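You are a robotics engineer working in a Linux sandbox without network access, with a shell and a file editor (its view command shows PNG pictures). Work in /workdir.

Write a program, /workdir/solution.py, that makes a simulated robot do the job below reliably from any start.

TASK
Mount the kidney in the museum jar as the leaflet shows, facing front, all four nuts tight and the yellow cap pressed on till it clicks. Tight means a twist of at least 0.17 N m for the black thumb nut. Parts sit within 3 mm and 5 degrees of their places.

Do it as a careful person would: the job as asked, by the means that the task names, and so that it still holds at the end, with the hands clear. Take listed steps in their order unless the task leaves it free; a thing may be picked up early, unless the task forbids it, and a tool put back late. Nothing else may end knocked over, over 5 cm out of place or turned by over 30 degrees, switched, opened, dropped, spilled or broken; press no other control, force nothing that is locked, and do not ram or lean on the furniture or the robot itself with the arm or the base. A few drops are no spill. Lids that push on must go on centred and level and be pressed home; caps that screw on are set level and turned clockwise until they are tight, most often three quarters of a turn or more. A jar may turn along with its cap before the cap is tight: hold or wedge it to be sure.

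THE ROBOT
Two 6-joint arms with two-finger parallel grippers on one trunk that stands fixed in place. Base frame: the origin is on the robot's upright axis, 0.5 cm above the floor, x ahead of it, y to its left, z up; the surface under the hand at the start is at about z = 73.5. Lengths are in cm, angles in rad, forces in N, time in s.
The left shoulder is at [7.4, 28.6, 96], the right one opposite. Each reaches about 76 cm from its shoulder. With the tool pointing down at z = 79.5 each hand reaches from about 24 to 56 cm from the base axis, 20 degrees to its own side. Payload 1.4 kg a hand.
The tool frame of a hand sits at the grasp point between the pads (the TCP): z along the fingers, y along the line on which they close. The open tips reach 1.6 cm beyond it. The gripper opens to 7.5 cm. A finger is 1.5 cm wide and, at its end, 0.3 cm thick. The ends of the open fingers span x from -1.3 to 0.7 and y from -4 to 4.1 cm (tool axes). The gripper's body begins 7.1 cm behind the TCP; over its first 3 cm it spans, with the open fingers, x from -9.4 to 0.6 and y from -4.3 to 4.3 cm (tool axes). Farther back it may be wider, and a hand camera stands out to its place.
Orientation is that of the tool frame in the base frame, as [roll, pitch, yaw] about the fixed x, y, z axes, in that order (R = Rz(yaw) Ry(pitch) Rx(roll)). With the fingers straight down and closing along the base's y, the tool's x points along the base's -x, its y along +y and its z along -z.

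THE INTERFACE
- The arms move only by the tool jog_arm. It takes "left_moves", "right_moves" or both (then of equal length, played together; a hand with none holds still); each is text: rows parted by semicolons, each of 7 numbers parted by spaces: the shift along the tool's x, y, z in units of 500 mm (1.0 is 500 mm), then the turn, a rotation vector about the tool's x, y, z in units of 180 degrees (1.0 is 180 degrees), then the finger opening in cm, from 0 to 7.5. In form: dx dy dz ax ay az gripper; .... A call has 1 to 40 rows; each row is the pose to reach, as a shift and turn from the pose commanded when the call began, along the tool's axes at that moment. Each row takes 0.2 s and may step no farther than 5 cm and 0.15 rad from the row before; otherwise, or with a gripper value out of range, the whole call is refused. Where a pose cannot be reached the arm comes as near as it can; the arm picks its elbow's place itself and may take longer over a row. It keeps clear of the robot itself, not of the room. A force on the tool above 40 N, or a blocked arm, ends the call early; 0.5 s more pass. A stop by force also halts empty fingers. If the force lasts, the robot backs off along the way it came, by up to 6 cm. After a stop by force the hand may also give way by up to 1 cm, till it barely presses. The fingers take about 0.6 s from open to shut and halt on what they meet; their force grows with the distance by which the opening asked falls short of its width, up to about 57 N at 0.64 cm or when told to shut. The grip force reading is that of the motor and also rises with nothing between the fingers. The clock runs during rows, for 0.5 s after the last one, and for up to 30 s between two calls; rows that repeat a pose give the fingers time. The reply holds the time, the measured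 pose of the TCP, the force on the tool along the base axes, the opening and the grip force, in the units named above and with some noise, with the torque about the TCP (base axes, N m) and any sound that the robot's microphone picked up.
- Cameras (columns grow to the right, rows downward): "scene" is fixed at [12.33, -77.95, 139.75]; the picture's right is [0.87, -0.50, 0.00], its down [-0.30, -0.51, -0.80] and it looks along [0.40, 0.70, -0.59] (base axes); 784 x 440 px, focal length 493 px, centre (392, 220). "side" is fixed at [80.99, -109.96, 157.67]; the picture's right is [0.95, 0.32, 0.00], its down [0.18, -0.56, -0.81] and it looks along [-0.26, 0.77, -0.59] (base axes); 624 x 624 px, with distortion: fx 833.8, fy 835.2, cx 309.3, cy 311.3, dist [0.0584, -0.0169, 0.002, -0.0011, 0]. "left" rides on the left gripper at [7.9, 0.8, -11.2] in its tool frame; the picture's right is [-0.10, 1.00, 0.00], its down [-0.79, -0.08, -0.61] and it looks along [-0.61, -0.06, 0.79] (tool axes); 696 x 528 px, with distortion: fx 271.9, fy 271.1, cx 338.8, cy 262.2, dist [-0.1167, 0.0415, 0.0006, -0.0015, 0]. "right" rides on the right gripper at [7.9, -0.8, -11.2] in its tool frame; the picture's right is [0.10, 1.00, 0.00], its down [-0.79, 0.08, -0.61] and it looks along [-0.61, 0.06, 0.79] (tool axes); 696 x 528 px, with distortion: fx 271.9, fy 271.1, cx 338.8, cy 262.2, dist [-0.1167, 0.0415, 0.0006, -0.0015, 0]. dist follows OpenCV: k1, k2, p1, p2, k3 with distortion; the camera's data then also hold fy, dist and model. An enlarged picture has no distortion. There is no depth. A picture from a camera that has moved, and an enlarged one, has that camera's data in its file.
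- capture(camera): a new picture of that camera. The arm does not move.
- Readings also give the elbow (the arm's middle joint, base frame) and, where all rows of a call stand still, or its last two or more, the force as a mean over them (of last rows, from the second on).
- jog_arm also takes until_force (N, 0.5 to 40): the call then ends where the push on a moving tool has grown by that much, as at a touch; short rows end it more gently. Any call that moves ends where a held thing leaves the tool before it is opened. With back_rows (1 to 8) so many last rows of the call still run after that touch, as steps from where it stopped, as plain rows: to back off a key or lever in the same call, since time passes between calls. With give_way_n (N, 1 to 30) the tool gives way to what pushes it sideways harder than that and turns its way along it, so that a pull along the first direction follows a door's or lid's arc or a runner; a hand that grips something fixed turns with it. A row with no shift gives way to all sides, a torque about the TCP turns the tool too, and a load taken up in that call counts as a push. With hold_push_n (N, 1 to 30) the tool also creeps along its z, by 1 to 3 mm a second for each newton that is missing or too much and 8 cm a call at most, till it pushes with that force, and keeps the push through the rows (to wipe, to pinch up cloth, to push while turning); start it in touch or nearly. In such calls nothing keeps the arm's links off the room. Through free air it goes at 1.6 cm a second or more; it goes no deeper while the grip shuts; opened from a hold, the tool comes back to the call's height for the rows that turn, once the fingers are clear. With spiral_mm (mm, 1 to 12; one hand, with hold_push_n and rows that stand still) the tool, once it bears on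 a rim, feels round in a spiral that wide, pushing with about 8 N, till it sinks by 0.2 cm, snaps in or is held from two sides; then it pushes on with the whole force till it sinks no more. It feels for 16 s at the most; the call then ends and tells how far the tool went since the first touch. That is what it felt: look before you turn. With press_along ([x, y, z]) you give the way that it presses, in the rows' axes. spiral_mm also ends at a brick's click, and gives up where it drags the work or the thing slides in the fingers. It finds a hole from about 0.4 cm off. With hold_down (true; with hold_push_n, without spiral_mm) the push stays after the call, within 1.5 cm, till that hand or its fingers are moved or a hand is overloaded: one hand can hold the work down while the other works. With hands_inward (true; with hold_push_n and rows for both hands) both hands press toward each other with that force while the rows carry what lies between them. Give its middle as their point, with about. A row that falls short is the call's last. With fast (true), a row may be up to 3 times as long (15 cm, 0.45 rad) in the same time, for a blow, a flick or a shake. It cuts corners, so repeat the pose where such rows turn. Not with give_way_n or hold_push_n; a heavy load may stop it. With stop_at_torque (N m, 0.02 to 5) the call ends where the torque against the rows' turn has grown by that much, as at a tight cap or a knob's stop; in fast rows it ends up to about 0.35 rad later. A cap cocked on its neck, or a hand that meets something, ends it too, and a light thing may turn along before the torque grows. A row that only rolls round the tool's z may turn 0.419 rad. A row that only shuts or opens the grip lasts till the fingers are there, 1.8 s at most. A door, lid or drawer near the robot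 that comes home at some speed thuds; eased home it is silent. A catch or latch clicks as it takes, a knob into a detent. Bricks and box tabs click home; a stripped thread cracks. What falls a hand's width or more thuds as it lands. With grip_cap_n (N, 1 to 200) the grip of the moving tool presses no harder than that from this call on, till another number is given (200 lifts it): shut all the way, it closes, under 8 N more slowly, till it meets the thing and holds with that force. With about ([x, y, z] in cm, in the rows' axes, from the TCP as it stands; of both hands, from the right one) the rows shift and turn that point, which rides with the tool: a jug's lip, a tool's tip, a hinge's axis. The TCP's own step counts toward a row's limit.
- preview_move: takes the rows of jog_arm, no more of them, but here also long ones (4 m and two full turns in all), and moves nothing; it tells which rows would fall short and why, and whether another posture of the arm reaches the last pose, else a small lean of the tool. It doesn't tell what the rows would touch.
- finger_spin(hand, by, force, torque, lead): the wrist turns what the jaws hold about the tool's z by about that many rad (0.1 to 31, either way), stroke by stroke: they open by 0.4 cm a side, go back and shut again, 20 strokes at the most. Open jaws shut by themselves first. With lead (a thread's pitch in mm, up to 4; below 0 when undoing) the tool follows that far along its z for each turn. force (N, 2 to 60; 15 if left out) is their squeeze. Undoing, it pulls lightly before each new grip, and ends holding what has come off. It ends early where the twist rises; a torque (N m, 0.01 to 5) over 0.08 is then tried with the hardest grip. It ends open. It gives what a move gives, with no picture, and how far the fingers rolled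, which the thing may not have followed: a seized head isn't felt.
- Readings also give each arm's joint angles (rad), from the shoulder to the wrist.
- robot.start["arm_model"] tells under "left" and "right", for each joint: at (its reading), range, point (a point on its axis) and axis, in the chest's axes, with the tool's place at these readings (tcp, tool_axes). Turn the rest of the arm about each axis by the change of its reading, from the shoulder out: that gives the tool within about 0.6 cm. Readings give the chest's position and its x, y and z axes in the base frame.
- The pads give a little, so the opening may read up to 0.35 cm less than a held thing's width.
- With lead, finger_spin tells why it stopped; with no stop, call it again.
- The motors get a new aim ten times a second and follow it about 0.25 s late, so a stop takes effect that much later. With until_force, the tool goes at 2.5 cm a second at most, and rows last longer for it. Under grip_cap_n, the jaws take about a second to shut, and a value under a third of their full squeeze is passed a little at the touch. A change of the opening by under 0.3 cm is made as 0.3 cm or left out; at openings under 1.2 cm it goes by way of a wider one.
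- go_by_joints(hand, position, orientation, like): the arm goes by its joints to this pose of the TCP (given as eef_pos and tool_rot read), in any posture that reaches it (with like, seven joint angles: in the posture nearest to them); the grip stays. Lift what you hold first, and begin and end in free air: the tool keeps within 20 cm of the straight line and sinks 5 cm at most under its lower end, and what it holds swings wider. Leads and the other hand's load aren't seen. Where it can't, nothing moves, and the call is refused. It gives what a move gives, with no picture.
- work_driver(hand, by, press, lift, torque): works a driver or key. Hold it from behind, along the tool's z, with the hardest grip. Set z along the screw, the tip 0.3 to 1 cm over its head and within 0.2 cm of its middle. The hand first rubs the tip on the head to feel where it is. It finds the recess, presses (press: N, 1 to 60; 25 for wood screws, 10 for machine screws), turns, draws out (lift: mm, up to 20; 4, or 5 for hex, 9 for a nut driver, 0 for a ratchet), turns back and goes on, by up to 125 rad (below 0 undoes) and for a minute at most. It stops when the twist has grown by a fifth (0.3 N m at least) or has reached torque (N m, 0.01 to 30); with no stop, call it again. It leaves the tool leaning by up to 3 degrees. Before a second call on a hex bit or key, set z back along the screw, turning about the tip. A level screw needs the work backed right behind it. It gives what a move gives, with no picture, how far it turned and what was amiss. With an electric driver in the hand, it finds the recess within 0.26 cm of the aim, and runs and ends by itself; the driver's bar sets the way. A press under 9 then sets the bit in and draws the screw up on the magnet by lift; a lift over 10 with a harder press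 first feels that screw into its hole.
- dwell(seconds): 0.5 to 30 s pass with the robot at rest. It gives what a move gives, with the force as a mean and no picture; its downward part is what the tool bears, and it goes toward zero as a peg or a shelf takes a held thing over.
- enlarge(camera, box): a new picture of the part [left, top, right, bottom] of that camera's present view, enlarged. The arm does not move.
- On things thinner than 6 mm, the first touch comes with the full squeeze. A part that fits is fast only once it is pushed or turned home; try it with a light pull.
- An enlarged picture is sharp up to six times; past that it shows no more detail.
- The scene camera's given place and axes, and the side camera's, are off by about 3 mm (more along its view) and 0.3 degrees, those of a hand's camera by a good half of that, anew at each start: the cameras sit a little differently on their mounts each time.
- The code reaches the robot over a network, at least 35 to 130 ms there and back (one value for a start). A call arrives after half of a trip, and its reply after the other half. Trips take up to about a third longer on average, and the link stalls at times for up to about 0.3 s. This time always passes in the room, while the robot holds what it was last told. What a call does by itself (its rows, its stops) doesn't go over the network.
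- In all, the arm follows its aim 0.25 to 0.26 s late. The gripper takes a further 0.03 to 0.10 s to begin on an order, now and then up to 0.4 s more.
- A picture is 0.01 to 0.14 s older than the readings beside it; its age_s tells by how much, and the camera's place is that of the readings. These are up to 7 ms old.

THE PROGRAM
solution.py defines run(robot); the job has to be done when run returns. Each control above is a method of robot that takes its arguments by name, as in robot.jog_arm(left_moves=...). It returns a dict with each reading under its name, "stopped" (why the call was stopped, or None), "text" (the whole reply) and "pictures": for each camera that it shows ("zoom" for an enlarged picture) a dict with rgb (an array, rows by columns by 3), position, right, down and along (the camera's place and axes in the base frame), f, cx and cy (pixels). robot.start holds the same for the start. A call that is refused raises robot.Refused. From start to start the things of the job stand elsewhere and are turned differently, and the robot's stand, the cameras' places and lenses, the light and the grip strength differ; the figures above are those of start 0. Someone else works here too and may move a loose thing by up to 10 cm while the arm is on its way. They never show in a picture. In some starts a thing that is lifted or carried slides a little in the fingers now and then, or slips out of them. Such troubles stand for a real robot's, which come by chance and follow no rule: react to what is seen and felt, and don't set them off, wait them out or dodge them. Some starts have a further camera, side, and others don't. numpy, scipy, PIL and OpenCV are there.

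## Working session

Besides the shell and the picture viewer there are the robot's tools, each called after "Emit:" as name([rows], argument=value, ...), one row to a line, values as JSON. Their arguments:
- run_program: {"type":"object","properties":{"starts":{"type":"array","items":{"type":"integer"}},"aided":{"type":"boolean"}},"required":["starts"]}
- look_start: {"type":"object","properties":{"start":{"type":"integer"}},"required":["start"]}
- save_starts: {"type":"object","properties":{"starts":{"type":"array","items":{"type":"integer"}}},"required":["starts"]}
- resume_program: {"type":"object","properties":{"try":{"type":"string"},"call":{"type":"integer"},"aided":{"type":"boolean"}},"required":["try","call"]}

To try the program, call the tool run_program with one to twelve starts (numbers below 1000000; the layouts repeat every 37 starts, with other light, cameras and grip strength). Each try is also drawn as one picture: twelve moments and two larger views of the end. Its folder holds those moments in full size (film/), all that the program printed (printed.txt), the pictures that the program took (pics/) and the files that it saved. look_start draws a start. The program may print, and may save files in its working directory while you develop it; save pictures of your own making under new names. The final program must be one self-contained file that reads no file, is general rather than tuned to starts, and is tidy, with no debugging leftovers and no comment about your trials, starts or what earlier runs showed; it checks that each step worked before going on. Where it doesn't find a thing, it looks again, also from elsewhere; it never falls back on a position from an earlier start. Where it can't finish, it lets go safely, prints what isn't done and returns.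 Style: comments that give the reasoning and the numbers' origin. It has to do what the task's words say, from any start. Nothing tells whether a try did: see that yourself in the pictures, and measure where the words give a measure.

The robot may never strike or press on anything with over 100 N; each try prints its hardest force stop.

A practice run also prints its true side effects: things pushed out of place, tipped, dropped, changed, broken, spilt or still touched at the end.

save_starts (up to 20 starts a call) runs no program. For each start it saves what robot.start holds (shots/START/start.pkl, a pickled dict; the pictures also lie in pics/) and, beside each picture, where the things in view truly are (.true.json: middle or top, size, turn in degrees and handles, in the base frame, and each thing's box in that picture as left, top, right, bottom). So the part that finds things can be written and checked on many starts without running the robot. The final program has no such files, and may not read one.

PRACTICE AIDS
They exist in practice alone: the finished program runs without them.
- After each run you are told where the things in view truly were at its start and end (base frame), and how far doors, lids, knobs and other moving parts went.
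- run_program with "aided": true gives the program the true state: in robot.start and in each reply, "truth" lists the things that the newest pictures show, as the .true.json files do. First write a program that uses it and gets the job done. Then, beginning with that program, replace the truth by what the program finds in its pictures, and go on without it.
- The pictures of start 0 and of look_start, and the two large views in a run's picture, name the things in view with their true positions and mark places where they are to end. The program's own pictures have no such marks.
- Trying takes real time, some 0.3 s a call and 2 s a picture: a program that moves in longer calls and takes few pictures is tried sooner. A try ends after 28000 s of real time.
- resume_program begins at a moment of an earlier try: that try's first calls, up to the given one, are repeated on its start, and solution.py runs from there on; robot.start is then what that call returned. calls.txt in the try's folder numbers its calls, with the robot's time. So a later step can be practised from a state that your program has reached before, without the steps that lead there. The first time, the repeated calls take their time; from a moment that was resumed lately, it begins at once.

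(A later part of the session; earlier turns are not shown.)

Emit:
resume_program(try="050_start6", call=119, aided=true)

```text
start 6: the program ran to its end; ended at 239 s after 37 calls; force stops 0; side effects: jar nut1 on the floor; jar cap is still touched; picture: runs/051_start6/film.png
truly, at the start (base frame, cm): blue backing plate middle [70.9, 27.8, 80.3], turned -88.0 degrees; kidney mount middle [63.8, 27.6, 80.3], turned -88.0 degrees; red fibre gasket middle [48.0, 32.0, 75.5], turned -72.0 degrees; clear jar lid middle [59.3, -14.0, 75.3], turned -98.0 degrees; black thumb nut middle [38.3, -8.7, 74.6], turned 0.0 degrees; black thumb nut middle [41.7, -15.2, 74.6], turned -18.0 degrees; black thumb nut middle [40.2, 2.7, 74.6], turned -66.0 degrees; black thumb nut middle [45.4, -4.9, 74.6], turned 8.0 degrees; yellow filler cap middle [40.2, -22.4, 74.7], turned 103.0 degrees; gasket rest middle [48.0, 32.0, 74.6], turned -72.0 degrees; museum jar middle [55.9, 9.0, 82.2], turned -90.0 degrees; plate holder middle [67.3, 27.7, 75.6], turned -88.0 degrees
truly, at the end (base frame, cm): 
the right arm can't reach there
```

```bash
cd /workdir && ./L 051.6 '' 'guess' 150 | awk '/lies/{n=0; print; next} /o[0-9][0-9][0-9] /{ if($1==p){next}; p=$1} {print}' | head -70
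```

```text
sed: -e expression #1, char 0: no previous regular expression
```

```bash
cd /workdir && ls p && wc -l p/* && ./L 051.6 . guess 170 | tail -60; cat t5.py
```

```text
1_base.py
2_shapes.py
3_vision.py
4_arms.py
5_bench.py
6_hands.py
7_slide.py
8_job.py
9_dev.py
   159 p/1_base.py
   255 p/2_shapes.py
   469 p/3_vision.py
   207 p/4_arms.py
   320 p/5_bench.py
   298 p/6_hands.py
   165 p/7_slide.py
   391 p/8_job.py
   145 p/9_dev.py
  2409 total
[129 102s] o018 0.3s l:0.96 r:0.97 s:0.97 cap (43.00 -26.82 0.00 | -0.0 -0.0 0.0) d0.26
[129 102s] o019 0.3s l:0.97 r:0.97 s:0.98 cap (42.98 -26.85 1.60 | 180.0 0.0 -180.0) d0.27
[129 105s] o020 3.0s l:0.45 r:-0.01 s:0.02 cap (41.48 -26.60 1.35 | -22.8 90.0 0.0) d0.44
[129 108s] o021 2.9s l:0.46 r:-0.03 s:-0.06 cap (42.18 -26.92 1.35 | -52.7 90.0 0.0) d0.34
[129 111s] o022 3.1s l:-0.16 r:-0.06 s:0.02 cap (42.82 -27.52 1.35 | -90.0 90.0 0.0) d0.00
[129 114s] o023 2.7s l:0.59 r:0.16 s:0.11 cap (43.23 -27.37 1.35 | -113.3 90.0 0.0) d0.25
[129 117s] o024 2.6s l:0.41 r:0.49 s:0.07 cap (43.44 -26.82 1.35 | -175.5 90.0 0.0) d0.34
[129 119s] o025 2.9s l:0.45 r:0.01 s:0.01 cap (43.64 -25.64 1.35 | 154.9 90.0 0.0) d0.39
[129 123s] o026 3.1s l:-0.07 r:0.01 s:0.40 cap (43.02 -25.86 1.35 | 92.7 90.0 0.0) d0.24
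[129 126s] o027 3.1s l:0.02 r:0.09 s:-0.02 cap (42.19 -25.99 1.35 | 45.0 90.0 0.0) d0.00
[129 126s] lies [23.8 30.65 8.65 9.76 8.72 9.15 9.44 9.44 8.35 8.09]
[133 146s] o028 0.2s l:0.96 r:0.96 s:0.98 cap (42.98 -26.85 1.60 | 180.0 0.0 -180.0) d0.00
[137 154s] o029 1.9s l:0.50 r:0.63 s:0.17 nut (47.63 10.07 -0.00 | 0.0 -0.0 0.0) d0.37
[137 155s] o030 1.7s l:0.61 r:0.66 s:0.60 nut (48.07 10.27 1.40 | 180.0 0.0 180.0) d0.39
[137 158s] o031 2.8s l:0.14 r:0.11 s:0.17 nut (47.06 9.90 1.28 | -0.0 90.0 0.0) d0.00
[137 160s] o032 2.1s l:0.05 r:0.44 s:0.13 nut (47.15 9.00 1.28 | -50.9 90.0 0.0) d0.32
[137 163s] o033 2.3s l:0.45 r:0.04 s:0.05 nut (47.49 10.21 1.28 | -62.2 90.0 0.0) d1.30
[137 166s] o034 2.9s l:-0.06 r:-0.06 s:0.18 nut (48.60 9.26 1.28 | -135.0 90.0 0.0) d0.00
[137 169s] o035 2.8s l:0.05 r:0.05 s:0.34 nut (48.86 9.90 1.28 | -180.0 90.0 0.0) d0.00
[137 171s] o036 2.3s l:0.12 r:0.20 s:0.44 nut (48.63 10.75 1.28 | 115.9 90.0 0.0) d0.21
[137 173s] o037 2.4s l:0.15 r:0.07 s:0.49 nut (48.14 10.90 1.28 | 91.2 90.0 0.0) d0.20
[137 176s] o038 2.5s l:0.10 r:0.02 s:0.48 nut (47.56 10.75 1.28 | 65.0 90.0 0.0) d0.31
[137 176s] lies [12.98 19.78 10.92 11.03 10.9 9.04 8.68 10.72 7.7 9.07]
[141 197s] o039 0.4s l:0.62 r:0.68 s:0.65 nut (48.06 10.27 1.40 | 180.0 0.0 -180.0) d0.01
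[141 215s] tip cap 0.9547197375576685 right (43.06 -27.41 75.95 | 180.0 -34.0 105.0) (40.84 -27.12 1.50 | 180.0 84.0 100.0)
[146 237s] o040 0.2s r:0.95 cap (42.95 -26.90 1.60 | 180.0 0.0 -180.0) d0.02
[150 241s] o041 0.2s r:0.96 cap (42.97 -26.91 1.60 | 180.0 0.0 -180.0) d0.02
[155 247s] shut 2.6
[156 250s] TROUBLE the right arm can't reach there
import warnings; warnings.simplefilter('ignore')
def run(robot):
    b=revive(robot,'/workdir/runs/050_start6/cp_drop.pkl'); b.tumbled=True
    b.survey([b.cap,b.nuts[0]])
    for t,f in (b.cap,b.cap_fitting()),(b.nuts[0],replace(b.nut_fitting(STUDS[0]),things=[b.nuts[0]])):
        try: b.set_upright(f)
        except Trouble as e: print(e); break
        print(t.name,t.placed,short(t.value))
```

```bash
cd /workdir && cat p/6_hands.py
```

```text
# ---------------------------------------------------------------------------
# Handling: taking a thing, bringing it over its seat, and lowering it.
# ---------------------------------------------------------------------------

@dataclass
class Fitting:
    """How a part goes onto the jar. Heights count from its seat."""
    things: list           # any of these will do
    grips: np.ndarray      # tool poses on the part
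    width: float           # of the part between the fingers
    force: float
    seats: np.ndarray      # the part's poses on the jar, all equally good
    keys: np.ndarray       # points of the part that have to meet their places
    entry: float           # the height at which it can first catch on something
    free: float            # the height at which it is let go
    rest: float = 0.0      # the height at which it then lies
    spots: tuple = ()      # where it can be pushed down if it sticks


ANY_TURN = turn("z", np.arange(0, 360, 12) * DEG)


def round_grips(height, short=0.0, step=4):
    """Grips on an upright round thing from every side, with the pads so far short of its axis."""
    heading, lean = grid(np.arange(-180, 180, 1.5 * step) * DEG, np.arange(20, 61, step) * DEG).T
    return turn("z", heading) @ shift(-short, 0, height) @ leaning(0, lean)


def merit_of(grips, ease):
    """Ease is worth having up to 3; beyond that, the more upright and the nearer the middle the better."""
    return np.where(ease > 0.1, ease.clip(None, 3) - np.arccos(-grips[:, 2, 2]) - 0.15 * norm(grips[:, :2, 3]), -np.inf)


class Handler(Bench):
    EASY = 0.7         # the ease that leaves room for the corrections of a fine move
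    SPARE = 1.8        # how much wider than a thing the fingers open
    RISE = 3.5         # the height from which they come down on it; the holder's slots are 2.6 deep

    def __init__(self, robot):
        super().__init__(robot)
        self.landings = []     # where the held part came from and where it goes, each as (parent, pose)

    def comfort(self, arm, poses, opening=None, ignoring=(), spare=0.0):
        """For each pose its ease, cut down where the arm has little clearance beyond `spare`."""
        q, ease = arm.solve(poses)
        reached = ease > 0
        if reached.any():
            room = self.room(arm, q[reached], opening, (*ignoring, self.table, self.other(arm)), load=False)
            ease[reached] = np.minimum(ease[reached], 4 * (room - spare))
        return ease

    def from_above(self, arm, thing, poses, ease):
        """The ease of poses at a thing, cut down where the arm has less than 4 cm of room to come down to them."""
        ease, fair = np.minimum(ease, arm.solve(shift(z=self.RISE) @ poses)[1]), ease > 0
        if fair.any():
            above = arm.solve(shift(z=[[self.RISE], [2 * self.RISE]]) @ poses[fair])[0]
            room = self.room(arm, above, 4.0, [thing, self.table, self.other(arm)], load=False).min(0)
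            ease[fair] = np.minimum(ease[fair], 1.6 * np.sqrt(room.clip(0.5, None) - 0.5))
        return ease

    def eyes(self, arm):
        return [arm.camera, self.other(arm).camera, self.scene]

    def ease_at_jar(self, arm, fitting, jar, holder):
        """For each grip, its ease in fitting the part with the jar and the holder at these poses.
        One of the two may be an array of poses."""
        heights = np.array([fitting.free, fitting.entry + 1.5])
        tools = shift(z=heights)[:, None, None] @ fitting.seats[:, None] @ fitting.grips
        ease = arm.solve(jar[..., None, None, None, :, :] @ tools)[1].min(-3)
        if fitting.things == [self.plate]:      # the camera hangs low under the hand, and the other sheet still stands there
            on_mount = (inv(holder @ self.mount.value) @ jar)[..., None, None, :, :] @ tools[0]
            clear = box_distance(apply(on_mount, CAMERA_BALLS[:, :3]), self.mount.shape.boxes) - CAMERA_BALLS[:, 3]
            ease = np.minimum(ease, clear.min(-1) - 0.3)
        return ease.max(-2)

    def ease_of_taking(self, arm, thing, fitting):
        poses = thing.pose @ fitting.grips
        return self.from_above(arm, thing, poses, self.comfort(arm, poses, fitting.width + self.SPARE, [thing], 0.1))

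    def best_grip(self, fitting):
        """The ease, arm, thing and grip that serve best both to take the part and to fit it."""
        options = []
        for arm in self.arms:
            at_jar = self.ease_at_jar(arm, fitting, self.jar.pose, self.holder.pose)
            for thing in fitting.things:
                ease = np.minimum(at_jar, self.ease_of_taking(arm, thing, fitting))
                merit = merit_of(fitting.grips, ease)
                options.append((merit.max(), ease[merit.argmax()], arm, thing, fitting.grips[merit.argmax()]))
        return max(options, key=lambda option: option[0])[1:]

    def pinch(self, arm, thing, width, force, more=0.35):
        """Shut the fingers on a thing. Their pads give, so the opening reads a little under its width."""
        arm.fingers(0, force)
        if not max(width - 0.45, 0.08) < arm.width < width + more:
            raise Trouble(f"the fingers shut to {arm.width:.2f} cm on the {thing.name}")

    def fetch(self, fitting):
        """Take up a part so that it can be fitted. Returns the arm that holds it."""
        ease, arm, thing, grip = self.best_grip(fitting)
        log('grip', arm.side, ease, short(grip))
        if ease <= 0.1:
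            raise Trouble(f"neither hand can bring the {thing.name} to the jar")
        self.take_up(arm, thing, grip, fitting)
        return arm

    def take_up(self, arm, thing, grip, fitting):
        """Come down on a part from above, looking on the way, shut the fingers on it and lift it."""
        arm.fingers(fitting.width + self.SPARE)
        self.travel(arm, shift(z=self.RISE) @ thing.pose @ grip, [thing.pose @ grip])
        for height in self.RISE, 0.4:
            arm.settle(shift(z=height) @ thing.pose @ grip, within=0.12)
            self.confirm(self.group(thing)[:1], [arm.camera])
        arm.settle(thing.pose @ grip)
        T = inv(arm.pose) @ thing.pose
        self.pinch(arm, thing, fitting.width, fitting.force)
        log('shut', arm.width)
        self.landings = [(thing.parent, thing.value)]
        thing.put(arm.tool, T, self.slip(thing))
        arm.held = thing
        arm.glide(shift(z=self.RISE) @ arm.pose, 1.0)

    def set_down(self, arm):
        """Put a held part back where it came from, and let go. The fingers open only a little at first, lest it roll."""
        if arm.held:
            parent, T = self.landings[0]
            tool = parent.pose @ T @ inv(arm.held.value)
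            self.travel(arm, shift(z=self.RISE) @ tool)
            arm.settle(shift(z=self.RISE) @ tool, within=0.12)
            arm.glide(tool, 0.7)
            arm.held.put(parent, T, self.slip(arm.held))
            arm.held = None
        for _ in range(2):
            arm.fingers(min(arm.width + 0.6, 7.5))
        self.withdraw(arm)

    def turning_place(self, arm, thing, leans, opening):
        """The free place before the robot, the heading and the leans at which a hand can tilt farthest."""
        places = grid(np.arange(33, 46, 4), np.arange(-28, 29, 4), np.arange(-180, 180, 20) * DEG)
        x, y, heading = places.T[..., None]
        poses = self.table.pose @ shift(x, y, MIDDLE) @ leaning(heading, leans)
        fair = np.array([self.from_above(arm, thing, T, self.comfort(arm, T, opening, [thing], 0.5)) > self.EASY for T in poses])
        best = (fair.sum(1) - norm(places[:, :2] - thing.pose[:2, 3]) / 30).argmax()
        return places[best, :2], places[best, 2], leans[fair[best]]

    def tip_up(self, thing, fitting):
        """Take up a round part that has fallen over, and set it down nearer to upright. Between its body
        meeting the table and its camera doing so, a hand tilts by just about a quarter turn."""
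        axis, leans, options = thing.pose[:3, 2], np.arange(-34, 51, 6) * DEG, []
        headings = np.arange(24) * 15 * DEG if axis[2] < -0.7 else np.arctan2(axis[1], axis[0]) + np.array([0, np.pi])
        heading, lean = grid(headings, leans).T
        grips = inv(thing.pose) @ shift(*apply(thing.pose, [(0, 0, MIDDLE)])[0, :2], self.table.pose[2, 3] + 1.0) @ leaning(heading, lean)
        tilt = np.arctan2(axis[0] * np.cos(heading) + axis[1] * np.sin(heading), axis[2])
        for arm in self.arms:
            ease = self.ease_of_taking(arm, thing, replace(fitting, grips=grips))
            place, yaw, last_leans = self.turning_place(arm, thing, leans, fitting.width + self.SPARE)
            for i in np.flatnonzero(ease > 0.3):
                for last in wrap(tilt[i] + lean[i] - last_leans):
                    quarters = round(last / (np.pi / 2))
                    askew = abs(last - quarters * np.pi / 2)
                    if askew < (17 if quarters else 28) * DEG:      # it then falls onto that side
                        options.append((abs(quarters) + askew - 0.05 * min(ease[i], 3), arm, grips[i], lying(thing, place, yaw, last)))
        if not options:
            raise Trouble(f"neither hand can set the {thing.name} upright")
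        cost, arm, grip, T = min(options, key=lambda option: option[0])
        log('tip', thing.name, cost, arm.side, short(thing.pose @ grip), short(T))
        self.take_up(arm, thing, grip, fitting)
        self.landings = [(self.table, T)]
        self.set_down(arm)
        thing.placed = False
        self.survey([thing])

    def slip(self, thing):
        """How far a thing may shift and turn in the fingers unnoticed. A sheet stays flat between them."""
        if thing in (self.plate, self.mount):
            return np.array([0.2, 0.06, 0.2, 0.012, 0.04, 0.01])
        return np.array([0.2, 0.2, 0.2, 0.04, 0.04, 0 if thing.round else 0.04])

    def offset(self, thing, seat):
        """How far a thing is shifted and turned from its seat on the jar."""
        return gap(self.jar.pose @ seat, thing.pose)

    def over(self, arm, seat, height):
        """The tool pose that holds the thing at a height over its seat."""
        return self.jar.pose @ shift(z=height) @ seat @ inv(arm.held.value)

    def inspect(self, arm, thing, seat, fitting):
        """Look at a part and at the top of the jar round its seat."""
        around = np.vstack([apply(self.jar.pose @ seat @ shift(*d), fitting.keys)
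                            for d in grid(both(1.5), both(1.5), fitting.entry + np.array([-2.5, 0.5]))])
        self.confirm([thing, self.jar], self.eyes(arm), np.vstack([around, apply(thing.pose, thing.shape.points)]))
        log('inspect', self.offset(thing, seat) * [1, 1, 1, 57, 57, 57], 'doubt %.3f' % self.belief.doubt(thing, self.jar, fitting.keys))

    def align(self, arm, seat, fitting, height, within):
        """By sight, bring the key points of the held part to a height straight over their places."""
        thing, keys = arm.held, fitting.keys
        for _ in range(4):
            arm.settle(self.over(arm, seat, height), apply(thing.value, keys), within)
            thing.loosen(self.slip(thing) / 4)
            self.inspect(arm, thing, seat, fitting)
            miss = apply(inv(self.jar.pose @ seat) @ thing.pose, keys) - keys
            if norm(miss[:, :2]).max() < 2 * within and abs(miss[:, 2] - height).max() < 0.25:
                return

    def lower(self, arm, seat, fitting):
        """Lower the held part by steps, and tell whether it came all the way. The arm is soft, so a part
        that catches merely stays behind; it is then rubbed lightly toward its place till it sinks."""
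        thing, height = arm.held, fitting.entry
        while height > fitting.free - 0.2:
            height = max(height - (0.35 if height > fitting.entry - 1.3 else 1.2), fitting.free - 0.2)
            arm.kick(self.over(arm, seat, height))
            log('lower %.2f' % height, self.offset(thing, seat) * [1, 1, 1, 57, 57, 57])
            for rubs in range(6):
                x, y, z = self.offset(thing, seat)[:3]
                if z < max(height, fitting.free) + 0.3:
                    break
                if rubs == 5:      # when nearly down, it is the fingertips that have met the jar: the part drops the rest
                    return z < min(fitting.free + 1, fitting.entry - 1.3)
                arm.kick(self.over(arm, seat @ shift(-0.6 * x, -0.6 * y), z), [0, 0, -0.7 - 0.15 * rubs])
                log('  rub', self.offset(thing, seat) * [1, 1, 1, 57, 57, 57])
        return True

    def place(self, arm, fitting):
        """Put the held part on its seat and let go. The arm trembles by about a millimetre as it
        moves, which is as much as the parts allow: one that catches is lifted and tried again."""
        thing = arm.held
        ease = np.min([self.comfort(arm, self.over(arm, fitting.seats, fitting.entry + 1.5)),
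                       self.comfort(arm, self.over(arm, fitting.seats, fitting.free), spare=-0.6)], 0)
        seat = fitting.seats[ease.argmax()]
        self.landings[1:] = [(self.jar, shift(z=fitting.rest) @ seat)]
        later = [self.over(arm, seat, height) for height in (fitting.entry, fitting.free)]
        self.travel(arm, self.over(arm, seat, fitting.entry + 1.5), later)
        mouth = apply(self.jar.pose @ shift(z=fitting.entry) @ seat, fitting.keys)
        self.watch(self.other(arm), np.vstack([mouth + d for d in grid(both(0.8), both(0.8), [0.3])]),
                   mouth.mean(0) - arm.camera.pose[:3, 3], later, (15 if thing.round else 30) * DEG)
        self.align(arm, seat, fitting, fitting.entry + 1.0, 0.15)
        for _ in range(8):
            self.align(arm, seat, fitting, fitting.entry + 0.3, 0.08)
            arm.settle(self.over(arm, seat, fitting.entry + 0.3), apply(thing.value, fitting.keys), 0.07)
            if self.lower(arm, seat, fitting):
                break
            arm.glide(self.over(arm, seat, fitting.entry + 0.4))
            thing.loosen(self.slip(thing))
        else:
            raise Trouble(f"the {thing.name} won't go down")
        arm.fingers(fitting.width + 0.65)
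        thing.put(*self.landings[1], [0.05, 0.05, 0.3, 0.02, 0.02, 0 if thing.round else 0.01])
        arm.held = None
        self.withdraw(arm)
        self.inspect(arm, thing, seat, fitting)

    def point_at(self, thing, spot, grips, opening, force):
        """Bring a hand just over a spot on a thing, in one of some poses round it, such that it can press
        down there with a force. Returns the arm, and the pose at which it touches."""
        def at_spot():
            return shift(*apply(thing.pose, [spot])[0])

        poses, options = at_spot() @ grips, []
        for arm in self.arms:
            q = arm.solve(poses)[0]
            told = q + [arm.wind_up(posture, [0, 0, -force]) for posture in q]
            ease = np.min([self.comfort(arm, shift(z=1.5) @ poses, opening, spare=0.5), arm.solve(arm.pose_at(told))[1],
                           self.comfort(arm, poses, opening, self.things)], 0)
            merit = merit_of(grips, self.from_above(arm, thing, poses, ease))
            options.append((merit.max(), arm, grips[merit.argmax()]))
        merit, arm, grip = max(options, key=lambda option: option[0])
        if merit == -np.inf:
            raise Trouble(f"neither hand can press on the {thing.name}")
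        arm.fingers(opening, 20)
        self.travel(arm, shift(z=1.5) @ at_spot() @ grip)
        for cameras in self.eyes(arm), [arm.camera]:
            self.confirm([thing], cameras)
            arm.settle(shift(z=0.4) @ at_spot() @ grip, [inv(grip)[:3, 3]])
        return arm, at_spot() @ grip

    def press(self, thing, fitting, spot, most):
        """Press down on a spot of a part, harder and harder till it snaps home or the force is at
        its most, then see where it sits. Tells whether it snapped."""
        arm, tool = self.point_at(thing, spot, round_grips(PAD_HEIGHT - 0.15), 0, most)
        self.heard, force, snapped = "", 0, False
        for height in 0.3, 0.2, 0.12, 0.05:      # a knock could make it latch before it is all the way down
            arm.kick(shift(z=height) @ tool)
        while force < most and not snapped and norm((tool - arm.pose)[:2, 3]) < 0.8:
            force += 2
            arm.kick(tool, [0, 0, -force])
            snapped = bool(re.search("snap|click", self.heard))
            log('press', force, (arm.pose - tool)[:3, 3], arm.force)
        self.withdraw(arm)
        thing.loosen(self.slip(thing))
        self.inspect(arm, thing, fitting.seats[0], fitting)
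        return snapped

    def withdraw(self, arm):
        """Lift a hand out from among the things: straight up if it can, else drawing back as well."""
        back = unit((arm.shoulder.pose - arm.pose)[:2, 3])
        poses = np.array([shift(*back * b, up) @ arm.pose for up in (self.RISE, 2) for b in (0, 0.7, -0.7, 2, -2)])
        arm.back_off(poses[arm.solve(poses)[1].clip(None, 0.1).argmax()])
```

```bash
cd /workdir && cat p/4_arms.py; tail -12 runs/051_start6/calls.txt | cut -c1-260
```

```text
# ---------------------------------------------------------------------------
# Cameras and arms.
# ---------------------------------------------------------------------------

class Camera(Frame):
    def __init__(self, robot, belief, name, parent, parent_as_read, spread):
        self.robot, self.name, self.lens = robot, name, robot.start["pictures"][name]
        T = shift(*self.lens["position"])
        T[:3, :3] = Rotation.from_matrix(np.array([self.lens[k] for k in ("right", "down", "along")]).T).as_matrix()
        super().__init__(belief, inv(parent_as_read) @ T, parent, spread)
        self.size = np.array(self.lens["rgb"].shape[1::-1])

    def pixels(self, seen):
        """Where points given in the camera's axes fall in its plain, distorted picture."""
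        flat = (seen[..., :2] / np.maximum(seen[..., 2:], 0.1)).clip(-3, 3)
        k1, k2 = self.lens.get("dist", (0, 0))[:2]
        r2 = (flat ** 2).sum(-1, keepdims=True)
        return flat * (1 + k1 * r2 + k2 * r2 ** 2) * self.lens["f"] + [self.lens["cx"], self.lens["cy"]]

    def sees(self, points):
        pixels = self.pixels(apply(inv(self.pose), points))
        return (pixels > 3).all(1) & (pixels < self.size - 3).all(1) & ~self.belief.hidden(self.pose[:3, 3], points)

    def look(self, points=None, margin=1.0):
        """A picture, enlarged as far as it still holds these points with a margin in cm."""
        box = np.r_[0, 0, self.size]
        if points is not None:
            seen = apply(inv(self.pose), points)
            pixels = self.pixels(np.vstack([seen + [m, m, 0] for m in both(margin)])).clip(0, self.size)
            low, high = pixels.min(0), pixels.max(0)
            size = self.size * np.clip(((high - low) / self.size).max(), 1 / 6, 1)
            corner = np.clip((low + high - size) / 2, 0, self.size - size)
            box = np.r_[corner, corner + size]
        reply = self.robot.enlarge(camera=self.name, box=box.round().astype(int).tolist())
        return View(reply["pictures"]["zoom"], self)


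def row_length(A, B):
    """The size of a step from A to B in cm, such that a row's 0.15 rad count as much as its 5 cm."""
    D = inv(A) @ B
    return np.maximum(norm(D[..., :3, 3]), 5 / 0.15 * Rotation.from_matrix(D[..., :3, :3]).magnitude())


class Arm:
    """One arm. Motion is planned in joint readings and sent as rows of tool poses."""

    FRICTION = np.array([2.8, 5.7, 2.2, 3.8, 3.7, 3.3]) * 1e-3      # how far a joint stops short, measured (rad)
    STIFFNESS = np.array([80, 80, 80, 10, 10, 10]) * 100.0          # measured, N cm per rad
    TREMOR = 0.06                                                   # how far a move ends off by chance, measured (cm)
    MOST_TRIM = np.array([0, 0.05, 0.05, 0.08, 0.08, 0.05])         # what about 5 N at the fingers take (rad)

    def __init__(self, robot, belief, side, on_reply):
        self.robot, self.side, self.on_reply = robot, side, on_reply
        self.outward = 1 if side == "left" else -1
        self.shoulder = Frame(belief, SHOULDERS[side], None, [0.9, 0.5, 0.6, 0.015, 0.02, 0.015])
        self.tool = Tool(belief, self.shoulder)
        self.take(robot.start)
        self.camera = Camera(robot, belief, side, self.tool, SHOULDERS[side] @ forward(self.q),
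                             [0.17, 0.17, 0.25, 0.004, 0.004, 0.004])
        self.opening = 7.5
        self.told = self.q              # the posture last commanded
        self.adrift = False             # whether that is only known roughly
        self.trim = np.zeros(6)         # what has to be added to a command to make up for a load
        self.held = None

    def take(self, reply):
        """Take in new readings. The TCP reads finer than the joints do, so it refines them."""
        r, mirror = reply[self.side + "_joint angles"], -self.outward
        q = np.array([mirror * r[0], r[1], r[3] - np.pi / 2, r[4], mirror * (np.pi / 2 - r[5]), mirror * r[6]])
        J = jacobian(q)[:3]
        miss = reply[self.side + "_eef_pos"] - (SHOULDERS[self.side] @ forward(q))[:3, 3]
        self.tool.read(q + J.T @ np.linalg.solve(J @ J.T + np.eye(3) * (0.008 / 0.0006) ** 2, miss))
        self.shoulder.shape = arm_shape(self.q)
        self.force, self.torque = (np.array(reply[self.side + key]) for key in ("_force", "_ft_torque"))
        self.width = max(float(reply[self.side + "_width"]), 0)
        self.tool.shape = hand_shape(round(self.width, 1))

    def find_fingers(self):
        """Learn how the camera sits on the hand from where it shows the fingertips."""
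        hand, self.tool.shape, self.tool.placed = self.tool.shape, finger_outline(self.width), False
        view = self.camera.look(apply(self.pose, self.tool.shape.edges[:, :3]))
        self.tool.belief.observe([view], [self.tool])
        self.tool.shape, self.tool.placed = hand, True

    @property
    def q(self):
        return self.tool.readings

    @property
    def pose(self):
        return self.tool.pose

    def pose_at(self, q):
        return self.shoulder.pose @ forward(q + self.tool.error(q))

    def solve(self, T):
        """The readings at which the true tool is at T, and the ease of that posture:
        the cm of reach or the tenths of a rad to a joint's limit, whichever is less."""
        true, reach = inverse(inv(self.shoulder.pose) @ T)
        q = true - self.tool.error(true)
        q = true - self.tool.error(q)
        reach = np.minimum(reach, inverse(forward(q))[1])
        limits = np.minimum(np.minimum(q, true) - LOWEST, HIGHEST - np.maximum(q, true)).min(-1)
        return q, np.minimum(10 * limits, reach)

    def balls(self, q, opening=None, load=True):
        """The arm at these postures as balls: their middles and their radii."""
        frames = [self.shoulder.pose @ F for F in links(q + self.tool.error(q))]
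        hand = hand_balls(round(self.width if opening is None else opening, 1))
        if self.held and load:
            hand = np.vstack([hand, np.pad(apply(self.held.value, self.held.shape.points), ((0, 0), (0, 1)))])
        parts = [(frames[6], hand), (frames[3], WRIST_BALLS), (frames[2], FOREARM_BALLS)]
        return np.concatenate([apply(F, b[:, :3]) for F, b in parts], -2), np.concatenate([b[:, 3] for _, b in parts])

    def play(self, postures, openings=None, **options):
        """Send postures as rows, in as many calls as it takes."""
        postures = np.array(postures)
        openings = np.full(len(postures), self.opening) if openings is None else openings
        done = 0
        while done < len(postures):
            steps = np.array([gap(forward(self.told), T) for T in forward(postures[done:done + 40])])
            # A rotation vector wraps round at half a turn.
            steps = steps[np.maximum.accumulate(norm(steps[:, 3:])) < 2.8]
            rows = np.c_[steps[:, :3] / 50, steps[:, 3:] / np.pi, openings[done:done + len(steps)]]
            options[self.side + "_moves"] = "; ".join(" ".join(f"{v:.6f}" for v in row) for row in rows)
            reply = self.robot.jog_arm(**options)
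            done += len(steps)
            self.told, self.opening = postures[done - 1], openings[done - 1]
            self.on_reply(reply)
            why = reply["stopped"] or "out of reach" in reply["text"] and "fell short"
            if why:
                self.told, self.adrift = self.q + self.trim, True
                raise (Slipped if "left the tool" in why else Trouble)(f"the {self.side} arm {why}")

    def tie(self):
        """Rows are relative to the last command. In free air, give that anew as an absolute pose."""
        T = SHOULDERS[self.side] @ forward(self.told)
        with suppress(self.robot.Refused):
            self.on_reply(self.robot.go_by_joints(hand=self.side, position=T[:3, 3].tolist(),
                                                  orientation=Rotation.from_matrix(T[:3, :3]).as_euler("xyz").tolist()))
            self.adrift = False

    def follow(self, corners, pace=4.0):
        """Go through postures, at most `pace` cm a row, starting and ending gently."""
        corners = np.vstack([self.told, np.atleast_2d(corners) + self.trim])
        fine = np.vstack([np.linspace(a, b, 12) for a, b in zip(corners, corners[1:])])
        T = forward(fine)
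        along = np.r_[0, np.cumsum(np.maximum(row_length(T[:-1], T[1:]), 25 * np.abs(np.diff(fine, axis=0)).max(1)))]
        n = int(along[-1] / pace + 2.5)
        strides = np.minimum(np.minimum(np.arange(n), np.arange(n)[::-1]) * 0.4 + 0.4, 1)
        at = np.cumsum(strides) / strides.sum() * along[-1]
        self.play(np.array([np.interp(at, along, joint) for joint in fine.T]).T, fast=pace > 4.8)

    def line(self, T, start=None):
        """Poses about 1 cm apart on the straight way to T."""
        start = self.pose if start is None else start
        step = gap(start, T)
        n = int(max(norm(step[:3]), 20 * norm(step[3:]))) + 1
        return np.array([nudge(start, step * (i + 1) / n) for i in range(n)])

    def glide(self, T, pace=1.5):
        """Straight to T."""
        q, ease = self.solve(self.line(T))
        if ease.min() < 0.02:
            raise Trouble(f"the {self.side} arm can't reach there")
        onward = np.tanh((q - np.vstack([self.q, q[:-1]])) / 0.001)
        self.follow(q + self.FRICTION * onward, pace)

    def back_off(self, T):
        """Slowly toward T, as far as the joints allow."""
        self.follow(np.vstack([self.q, self.solve(self.line(T))[0]]).clip(LOWEST, HIGHEST), 1.0)

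    def kick(self, T, force=(0, 0, 0)):
        """A fine step to T, with the pads bearing on what they touch with a force (N). Friction holds
        each joint back, so it is told to go a little too far, then eased. Returns what they fell short by."""
        q, ease = self.solve(T)
        if ease < 0.02:
            raise Trouble(f"the {self.side} arm can't reach there")
        aim, way = q + self.wind_up(q, force), np.tanh(((q - self.q) / 0.0011) ** 3)
        if row_length(forward(self.told), forward(aim + self.trim)) > 4:
            self.follow(aim)
        self.play([aim + self.trim + extra * self.FRICTION * way for extra in (1.6, 0.5)])
        return q - self.q

    def wind_up(self, q, force):
        """The joints act as springs: how far each has to be told beyond its place for a force at the pads."""
        return jacobian(q, PAD)[:3].T @ force / self.STIFFNESS

    def settle(self, T, points=(PAD,), within=0.06, tries=8):
        """In free air, bring points of the tool close to where they are at T. Their height matters less."""
        step = gap(self.pose, T)
        if norm(step[:3]) > 0.7 or norm(step[3:]) > 0.04:
            self.glide(T)
        for _ in range(tries):
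            miss = (apply(T, points) - apply(self.pose, points)) * [1, 1, 0.5]
            if norm(miss).max() < within and norm(gap(self.pose, T)[3:]) < within / 5:
                break
            # What a joint falls short by, beyond friction and tremor, tells how far the load pulls it.
            lag = self.kick(T)
            chance = self.FRICTION + self.TREMOR * norm(inv(jacobian(self.q))[:, :3])
            self.trim = (self.trim + 0.8 * lag - 0.6 * lag.clip(-chance, chance)).clip(-self.MOST_TRIM, self.MOST_TRIM)

    def fingers(self, opening, force=None):
        """Set the opening; with a force, shut on something no harder than that."""
        self.play([self.told] * 2, [opening] * 2, **({"grip_cap_n": force} if force else {}))


145 227.3 s dwell
146 227.4 s enlarge
147 228.9 s jog_arm
148 229.9 s jog_arm
149 231.0 s dwell
150 231.0 s enlarge
151 232.2 s jog_arm
152 233.1 s jog_arm
153 234.1 s jog_arm
154 235.0 s jog_arm
155 237.2 s jog_arm
156 239.0 s jog_arm
```

```bash
cd /workdir && cat p/5_bench.py
```

```text
# ---------------------------------------------------------------------------
# The bench: both arms, the things, and the ways between them.
# ---------------------------------------------------------------------------

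def box_distance(points, boxes):
    """From each point to the nearest of some boxes; below zero inside one."""
    beyond = np.abs(points[..., None, :] - boxes.mean(2)) - (boxes[:, :, 1] - boxes[:, :, 0]) / 2
    return (norm(beyond.clip(0, None)) + beyond.max(-1).clip(None, 0)).min(-1)


def found(fits, alone=0.7):
    """Whether the fits of a thing in several views, best first, show that it is where it is believed to be."""
    return len(fits) > 0 and (fits[0] > alone or np.mean(fits[:2]) > 0.55)


def lying(thing, place, yaw, tilt):
    """The pose on the table of a round part with its middle over a place, tilted toward a yaw."""
    T = turn("z", yaw) @ turn("y", tilt) @ shift(z=-MIDDLE)
    return shift(*place, -apply(T, thing.shape.edges[:, :3])[:, 2].min()) @ T


class Bench:
    AMPLE = 6.0        # clearances aren't worked out beyond this

    def __init__(self, robot):
        self.robot = robot
        self.belief = belief = Belief()
        self.table = Frame(belief, shift(z=73.8), None, [0, 0, 0.9, 0, 0, 0])
        self.scene = Camera(robot, belief, "scene", None, np.eye(4), [0.3, 0.3, 0.5, 0.005, 0.005, 0.005])
        self.arms = self.left, self.right = [Arm(robot, belief, side, self.on_reply) for side in ("left", "right")]
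        self.jar = Thing(belief, "jar", jar_shape())
        self.holder = Thing(belief, "holder", holder_shape())
        self.plate = Thing(belief, "blue plate", plate_shape())
        self.mount = Thing(belief, "kidney mount", mount_shape())
        self.gasket = Thing(belief, "gasket", gasket_shape())
        self.rest = Thing(belief, "gasket rest", rest_shape())
        self.lid = Thing(belief, "lid", lid_shape())
        self.cap = Thing(belief, "cap", cap_shape())
        self.nuts = [Thing(belief, "nut", nut_shape()) for _ in STUDS]
        self.things = [f for f in belief.frames if isinstance(f, Thing)]
        # The two sheets stand loosely in the holder's slots.
        self.plate.put(self.holder, shift(0, 3.6, 0.78), [0.2, 0.07, 0, 0.02, 0, 0.008])
        self.mount.put(self.holder, shift(0, -2.37, 0.78) @ turn("x", 0.025), [0.2, 0.07, 0, 0.025, 0, 0.008])
        self.fits = {}         # for each camera and thing, how well its outline last fitted
        self.heard = ""
        self.tumbled = False   # whether something has fallen, so that parts may no longer stand upright

    def on_reply(self, reply):
        for arm in self.arms:
            arm.take(reply)
        self.heard += reply["text"]

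    def other(self, arm):
        return self.right if arm is self.left else self.left

    def family(self, thing):
        """A thing and what rides on it."""
        return [t for t in self.things if t.known and thing in t.chain()]

    def group(self, thing):
        """The family of the thing that bears this one, or else its own."""
        return self.family(thing.parent if thing.parent in self.things else thing)

    # -- Room to move -------------------------------------------------------

    def room(self, arm, q, opening=None, ignoring=(), load=True):
        """For each posture, the clearance from the table, the things and the robot itself."""
        middles, radii = arm.balls(q, opening, load)
        clear = np.full(middles.shape[:-1], self.AMPLE) + radii
        near = middles[..., 0] < BODY[:, 0].max() + clear
        clear[near] = np.minimum(clear[near], box_distance(middles[near], BODY))
        # Ignoring the table excuses only the fingers and their load, which are points.
        clear = np.minimum(clear, middles[..., 2] - self.table.pose[2, 3] + 9 * (radii == 0) * (self.table in ignoring))
        for thing in self.things:
            if thing.known and thing not in ignoring and thing is not arm.held:
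                local, boxes = apply(inv(thing.pose), middles), thing.shape.boxes
                bounds = np.array([np.c_[boxes.min((0, 2)), boxes.max((0, 2))]])
                near = box_distance(local, bounds) < clear
                clear[near] = np.minimum(clear[near], box_distance(local[near], boxes))
        frames = links(q)
        folded = box_distance(apply(inv(frames[1]) @ frames[6], CAMERA_BALLS[:, :3]), UPPER_ARM) - CAMERA_BALLS[:, 3]
        clear = np.minimum((clear - radii).min(-1), folded.min(-1))
        other = self.other(arm)
        return clear if other in ignoring else np.minimum(clear, self.apart(arm, q, other.q))

    def apart(self, arm, q, others):
        """The clearance between the arms, less the 3 cm that the robot wants between its own parts."""
        sets = []
        for a, postures in (arm, q), (self.other(arm), np.atleast_2d(others)):
            middles, radii = a.balls(postures, 7.5, load=False)
            keep = (radii > 0) | (np.arange(len(radii)) % 11 == 0)
            sets.append((middles[..., keep, :], radii[keep]))
        (mine, radii), (theirs, their_radii) = sets
        distance = cdist(mine.reshape(-1, 3), theirs.reshape(-1, 3)) - np.tile(their_radii, len(theirs))
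        return (distance.min(1).reshape(mine.shape[:-1]) - radii).min(-1) - 3

    def route(self, arm, goal):
        """A short way to a posture that keeps 2 cm clear: straight, else by raised or drawn-in
        postures, else by paths that branch out at random from both ends."""
        def detours(q, scatter):
            T = arm.pose_at(q)
            inward, back = unit((arm.shoulder.pose - T)[:2, 3]), -unit(T[:2, 2])
            poses = [nudge(shift(*aside, up) @ T, scatter * self.belief.random.normal(size=6) * np.repeat([1, 0.08], 3))
                     for aside in ((0, 0), 3 * back, 7 * inward, 16 * inward) for up in (0, 5, 11, 18, 26)]
            postures, ease = arm.solve(np.array(poses[1:]))
            return [p for p in postures[ease > 0.3] if self.room(arm, p) > 2] + [self.parking(arm)]

        def length(a, b):
            return np.abs(a - b) @ [40, 40, 30, 15, 12, 5]      # about the lever of each joint

        def free(a, b):
            key = a.tobytes() + b.tobytes()
            if key not in tried:
                along = np.linspace(0, 1, int(length(a, b) / 2.5) + 3)
                clear = self.room(arm, a + along[:, None] * (b - a))
                # Near an end that is itself close to something, it is enough not to come closer.
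                needed = np.minimum(clear[0] + along * length(a, b) / 16, clear[-1] + (1 - along) * length(a, b) / 16)
                tried[key] = (clear > np.minimum(needed - 0.3, 2)).all()
            return tried[key]

        def open_path(path):
            return all(map(free, path, path[1:]))

        tried, starts, ends = {}, [[arm.q]], [[goal]]
        for scatter in [0] + [3] * 7:
            for paths in starts, ends:
                paths[:] = filter(open_path, paths)
                path = paths[self.belief.random.integers(len(paths))]
                paths += [path + [q] for q in detours(path[-1], scatter)]
            ways = sorted(((a + b[::-1], a, b) for a in starts for b in ends), key=lambda w: sum(map(length, w[0], w[0][1:])))
            budget = len(tried) + 200
            for way, a, b in ways:
                if len(tried) < budget and open_path(a) and open_path(b) and free(a[-1], b[-1]):
                    return way[1:]
        return None

    def travel(self, arm, T, later=()):
        """Through free air to T. The other arm makes way for that and for the poses that come later."""
        postures, ease = arm.solve(np.array([T, *later]))
        if ease[0] < 0.02:
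            raise Trouble(f"the {arm.side} arm can't reach there")
        other, straight = self.other(arm), np.linspace(arm.q, postures[0], 12)[1:]
        way = self.apart(arm, np.vstack([straight, postures]), other.q).min() > 2 and self.route(arm, postures[0])
        if not way:
            self.park(other)
            way = self.route(arm, postures[0])
        if not way:
            raise Trouble(f"there is no clear way for the {arm.side} arm")
        arm.follow(way, 2.5 if arm.held else 4.0)
        if arm.adrift:
            arm.tie()

    def parking(self, arm):
        T = shift(31, 42 * arm.outward, 105) @ leaning(25 * DEG * arm.outward, 35 * DEG)
        return inverse(inv(SHOULDERS[arm.side]) @ T)[0]

    def park(self, arm):
        """Out of the way. Rows are relative, so this also ties the command to a known pose again."""
        q = self.parking(arm)
        if np.abs(q - arm.told).max() > 1e-6:
            way = self.route(arm, q)
            if not way:
                raise Trouble(f"there is no clear way for the {arm.side} arm")
            arm.trim = np.zeros(6)
            arm.follow(way)
            arm.tie()

    # -- Looking ------------------------------------------------------------

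    def watch(self, arm, points, across=None, later=(), slope=35 * DEG):
        """Bring an arm's camera to see these points from near by, down at about that slope, and if it
        can be, square to the direction `across`. It keeps clear of the other arm's later poses."""
        middle, size = points.mean(0), norm(np.ptp(points, axis=0))
        nearest = max(21, 1.4 * size)
        heading, dip, distance, skew = grid(np.arange(-130, 131, 10) * DEG, np.arange(12, 76, 9) * DEG,
                                            nearest + np.array([0, 4, 9, 15, 23]), np.array([-28, 0, 28]) * DEG).T
        sight = np.c_[np.cos(heading) * np.cos(dip), np.sin(heading) * np.cos(dip), -np.sin(dip)]
        eyes = middle - sight * distance[:, None]
        # The part of the picture that the hand leaves free lies round 10 degrees over the tool's z.
        T = shift(*eyes.T) @ turn("z", heading + skew) @ turn("y", 100 * DEG + dip) @ shift(*-arm.camera.value[:3, 3])
        q, ease = arm.solve(T)
        merit = -distance / 20 - 1.5 * abs(dip - slope) - 0.5 * abs(skew) - 0.2 * np.abs(q - arm.q).max(1)
        if across is not None:
            merit -= 2.5 * (unit(sight[:, :2]) @ unit(across[:2])) ** 2
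        other = self.other(arm)
        taken = np.vstack([other.q, *(other.solve(T)[0] for T in later)])
        best, seen = None, 0
        arm.tool.placed = arm.shoulder.placed = False
        for i in sorted(np.flatnonzero(ease > 0.8), key=lambda i: -merit[i]):
            if seen > 60 or best and best[0] > merit[i]:
                break
            if self.apart(arm, q[i], taken) > 2.5 and self.room(arm, q[i]) > 3:
                seen += 1
                worth = merit[i] - 3 * self.belief.hidden(eyes[i], points + 0.3 * unit(eyes[i] - points)).mean()
                best = max(best, (worth, i)) if best else (worth, i)
        arm.tool.placed = arm.shoulder.placed = True
        way = best and self.route(arm, q[best[1]])
        if way:
            arm.follow(way)
        return bool(way)

    def pictures(self, cameras, things, points=None):
        """Views of some things, or of these points of them, by each camera that sees them."""
        self.on_reply(self.robot.dwell(seconds=0.5))
        if points is None:
            points = np.vstack([apply(t.pose, t.shape.points) for t in things])
        return [c.look(points, 0.6 + 2 * max(self.belief.doubt(t, c) for t in things))
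                for c in cameras if c.sees(points + unit(c.pose[:3, 3] - points)).mean() > 0.15]

    def look(self, cameras, things, points=None):
        """Picture some things and fit them. Returns each one's fits, best first."""
        things = [t for t in things if t.tracked]
        fits = self.belief.observe(self.pictures(cameras, things, points), things)
        self.fits.update(fits)
        return {thing: sorted((fit for (_, t), fit in fits.items() if t is thing), reverse=True) for thing in things}

    def astray(self, camera, things):
        """Whether a camera should have seen some of these things, and saw none: then it isn't where it is believed to be."""
        return max((self.fits[camera, thing] for thing in things if (camera, thing) in self.fits), default=1) < SEEN

    def confirm(self, wanted, cameras, points=None):
        """Make sure that things are about where they were believed to be. What stands on the
        table may have been nudged: if in doubt, look again more widely and with all cameras."""
        things = list(dict.fromkeys(t for thing in wanted for t in self.group(thing)))
        for chosen, nudged in (cameras, 0.04), ([self.left.camera, self.right.camera, self.scene], 0.5):
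            saved = self.belief.save()
            for thing in things:
                if thing.parent is self.table:
                    thing.may_slide(nudged)
            fits = self.look(chosen, things, points)
            missing = [thing for thing in wanted if not found(fits[thing], 0.62)]
            if not missing and not all(self.astray(camera, things) for camera in cameras):
                return
            self.belief.restore(saved)
        raise Trouble(f"I don't see the {(missing or wanted)[0].name} where it should be")

    def lay(self, thing, place, yaw):
        """Suppose that a thing stands on the table about there, as it does at the start."""
        height = REST_HEIGHT if thing is self.gasket else 0
        thing.put(self.table, shift(*place[:2], height) @ turn("z", yaw), on_table(5, 0 if thing.round else 0.12))

    def tell_lie(self, thing, cameras):
        """A round part may have landed upside down or on its side: take the lie that explains the most edges."""
        views, saved, tries = self.pictures(cameras, [thing]), self.belief.save(), []
        for yaw, tilt in [(0, 0), (0, np.pi), *grid(np.arange(8) * np.pi / 4, [np.pi / 2])]:
            self.belief.restore(saved)
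            thing.put(self.table, lying(thing, thing.value[:2, 3], yaw, tilt), np.zeros(6))
            thing.may_slide(0.6)
            self.belief.observe(views, [thing])
            tries.append((self.belief.evidence, self.belief.save()))
        log('lies', np.array([t[0] for t in tries]))
        self.belief.restore(max(tries, key=lambda t: t[0])[1])

    def find(self, thing, views):
        """Follow up the likely places in wide views with enlarged ones, till the thing's outline fits."""
        places = guesses(views, thing.name, self.table, self.jar.pose[:2, 3] if self.jar.known else (55, 8))
        cameras, others, tried = [view.camera for view in views], [t for t in self.things if t.known], []

        def taken(place):
            return any(box_distance(apply(inv(t.pose), [place]), t.shape.boxes) < 0.8 * thing.shape.boxes[0][1, 1] for t in others)

        for camera, place, yaw, _ in places:
            if taken(place) or any(norm(place - p) < 2 and abs(yaw - y) < 0.3 for p, y in tried) or len(tried) == 5:
                continue
            tried.append((place, yaw))
            saved = self.belief.save()
            self.lay(thing, place, yaw)
            self.belief.sight(thing, camera, place, 0.8)
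            # A hand's camera may at first point 10 degrees off, so what it shows best counts, even if far away.
            for view in views:
                reach = 4 * self.belief.doubt(thing, view.camera)
                near = [(score, tuple(p)) for c, p, _, score in places
                        if c is view.camera is not camera and norm((p - thing.pose[:3, 3])[:2]) < reach]
                if near:
                    self.belief.sight(thing, view.camera, np.array(max(near)[1]), 0.8)
            fallen = thing.round and self.tumbled
            if fallen:
                self.tell_lie(thing, cameras)
            fits = self.look(cameras, self.family(thing))[thing]
            # Of many lies, one may fit one picture by chance.
            if found(fits) and not (fallen and sum(fit > SEEN for fit in fits) < 2) and not taken([*thing.pose[:2, 3], place[2]]):
                if thing is self.gasket and not self.rest.known:
                    self.rest.put(self.table, shift(z=-REST_HEIGHT) @ thing.value, np.zeros(6))
                return True
            self.belief.restore(saved)
        return False

    def survey(self, things):
        """From above, with all cameras, check that things are where they were, and find those that
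        aren't; if need be, look again from other places."""
        free = [arm for arm in self.arms if not arm.held]
        cameras, unchecked = [arm.camera for arm in free] + [self.scene], [t for t in things if t.known]
        large = [thing for thing in things if not thing.round]
        for x, y, z, inward, lean in (31, 25, 110, 10, 27), (44, 24, 101, -5, 35), (40, 38, 103, 30, 35):
            self.fits.clear()
            for arm in free:
                T = shift(x, y * arm.outward, z) @ leaning(-inward * DEG * arm.outward, lean * DEG)
                if len(free) == 2 or self.apart(arm, arm.solve(T)[0], self.other(arm).q) > 3:
                    self.travel(arm, T)
            while unchecked:
                thing = unchecked.pop(0)
                thing.may_slide(0.4)
                thing.placed = found(self.look(cameras, self.family(thing))[thing])
            if not all(thing.known for thing in things):
                self.on_reply(self.robot.dwell(seconds=0.5))
                views = [c.look(grid((30, 50, 80), (-52, 0, 48), [self.table.pose[2, 3]])) for c in cameras]
                for thing in things:
                    if not thing.known:
                        self.find(thing, views)
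            for arm in free:
                if self.astray(arm.camera, [thing for thing in large if thing.known]):      # learn that arm's errors anew
                    for frame in arm.shoulder, arm.tool:
                        frame.put(*frame.at_first)
                    for thing in things:
                        thing.placed = False
            if all(thing.known for thing in things):
                return
        raise Trouble("I can't find the " + " or the ".join(t.name for t in things if not t.known))
```

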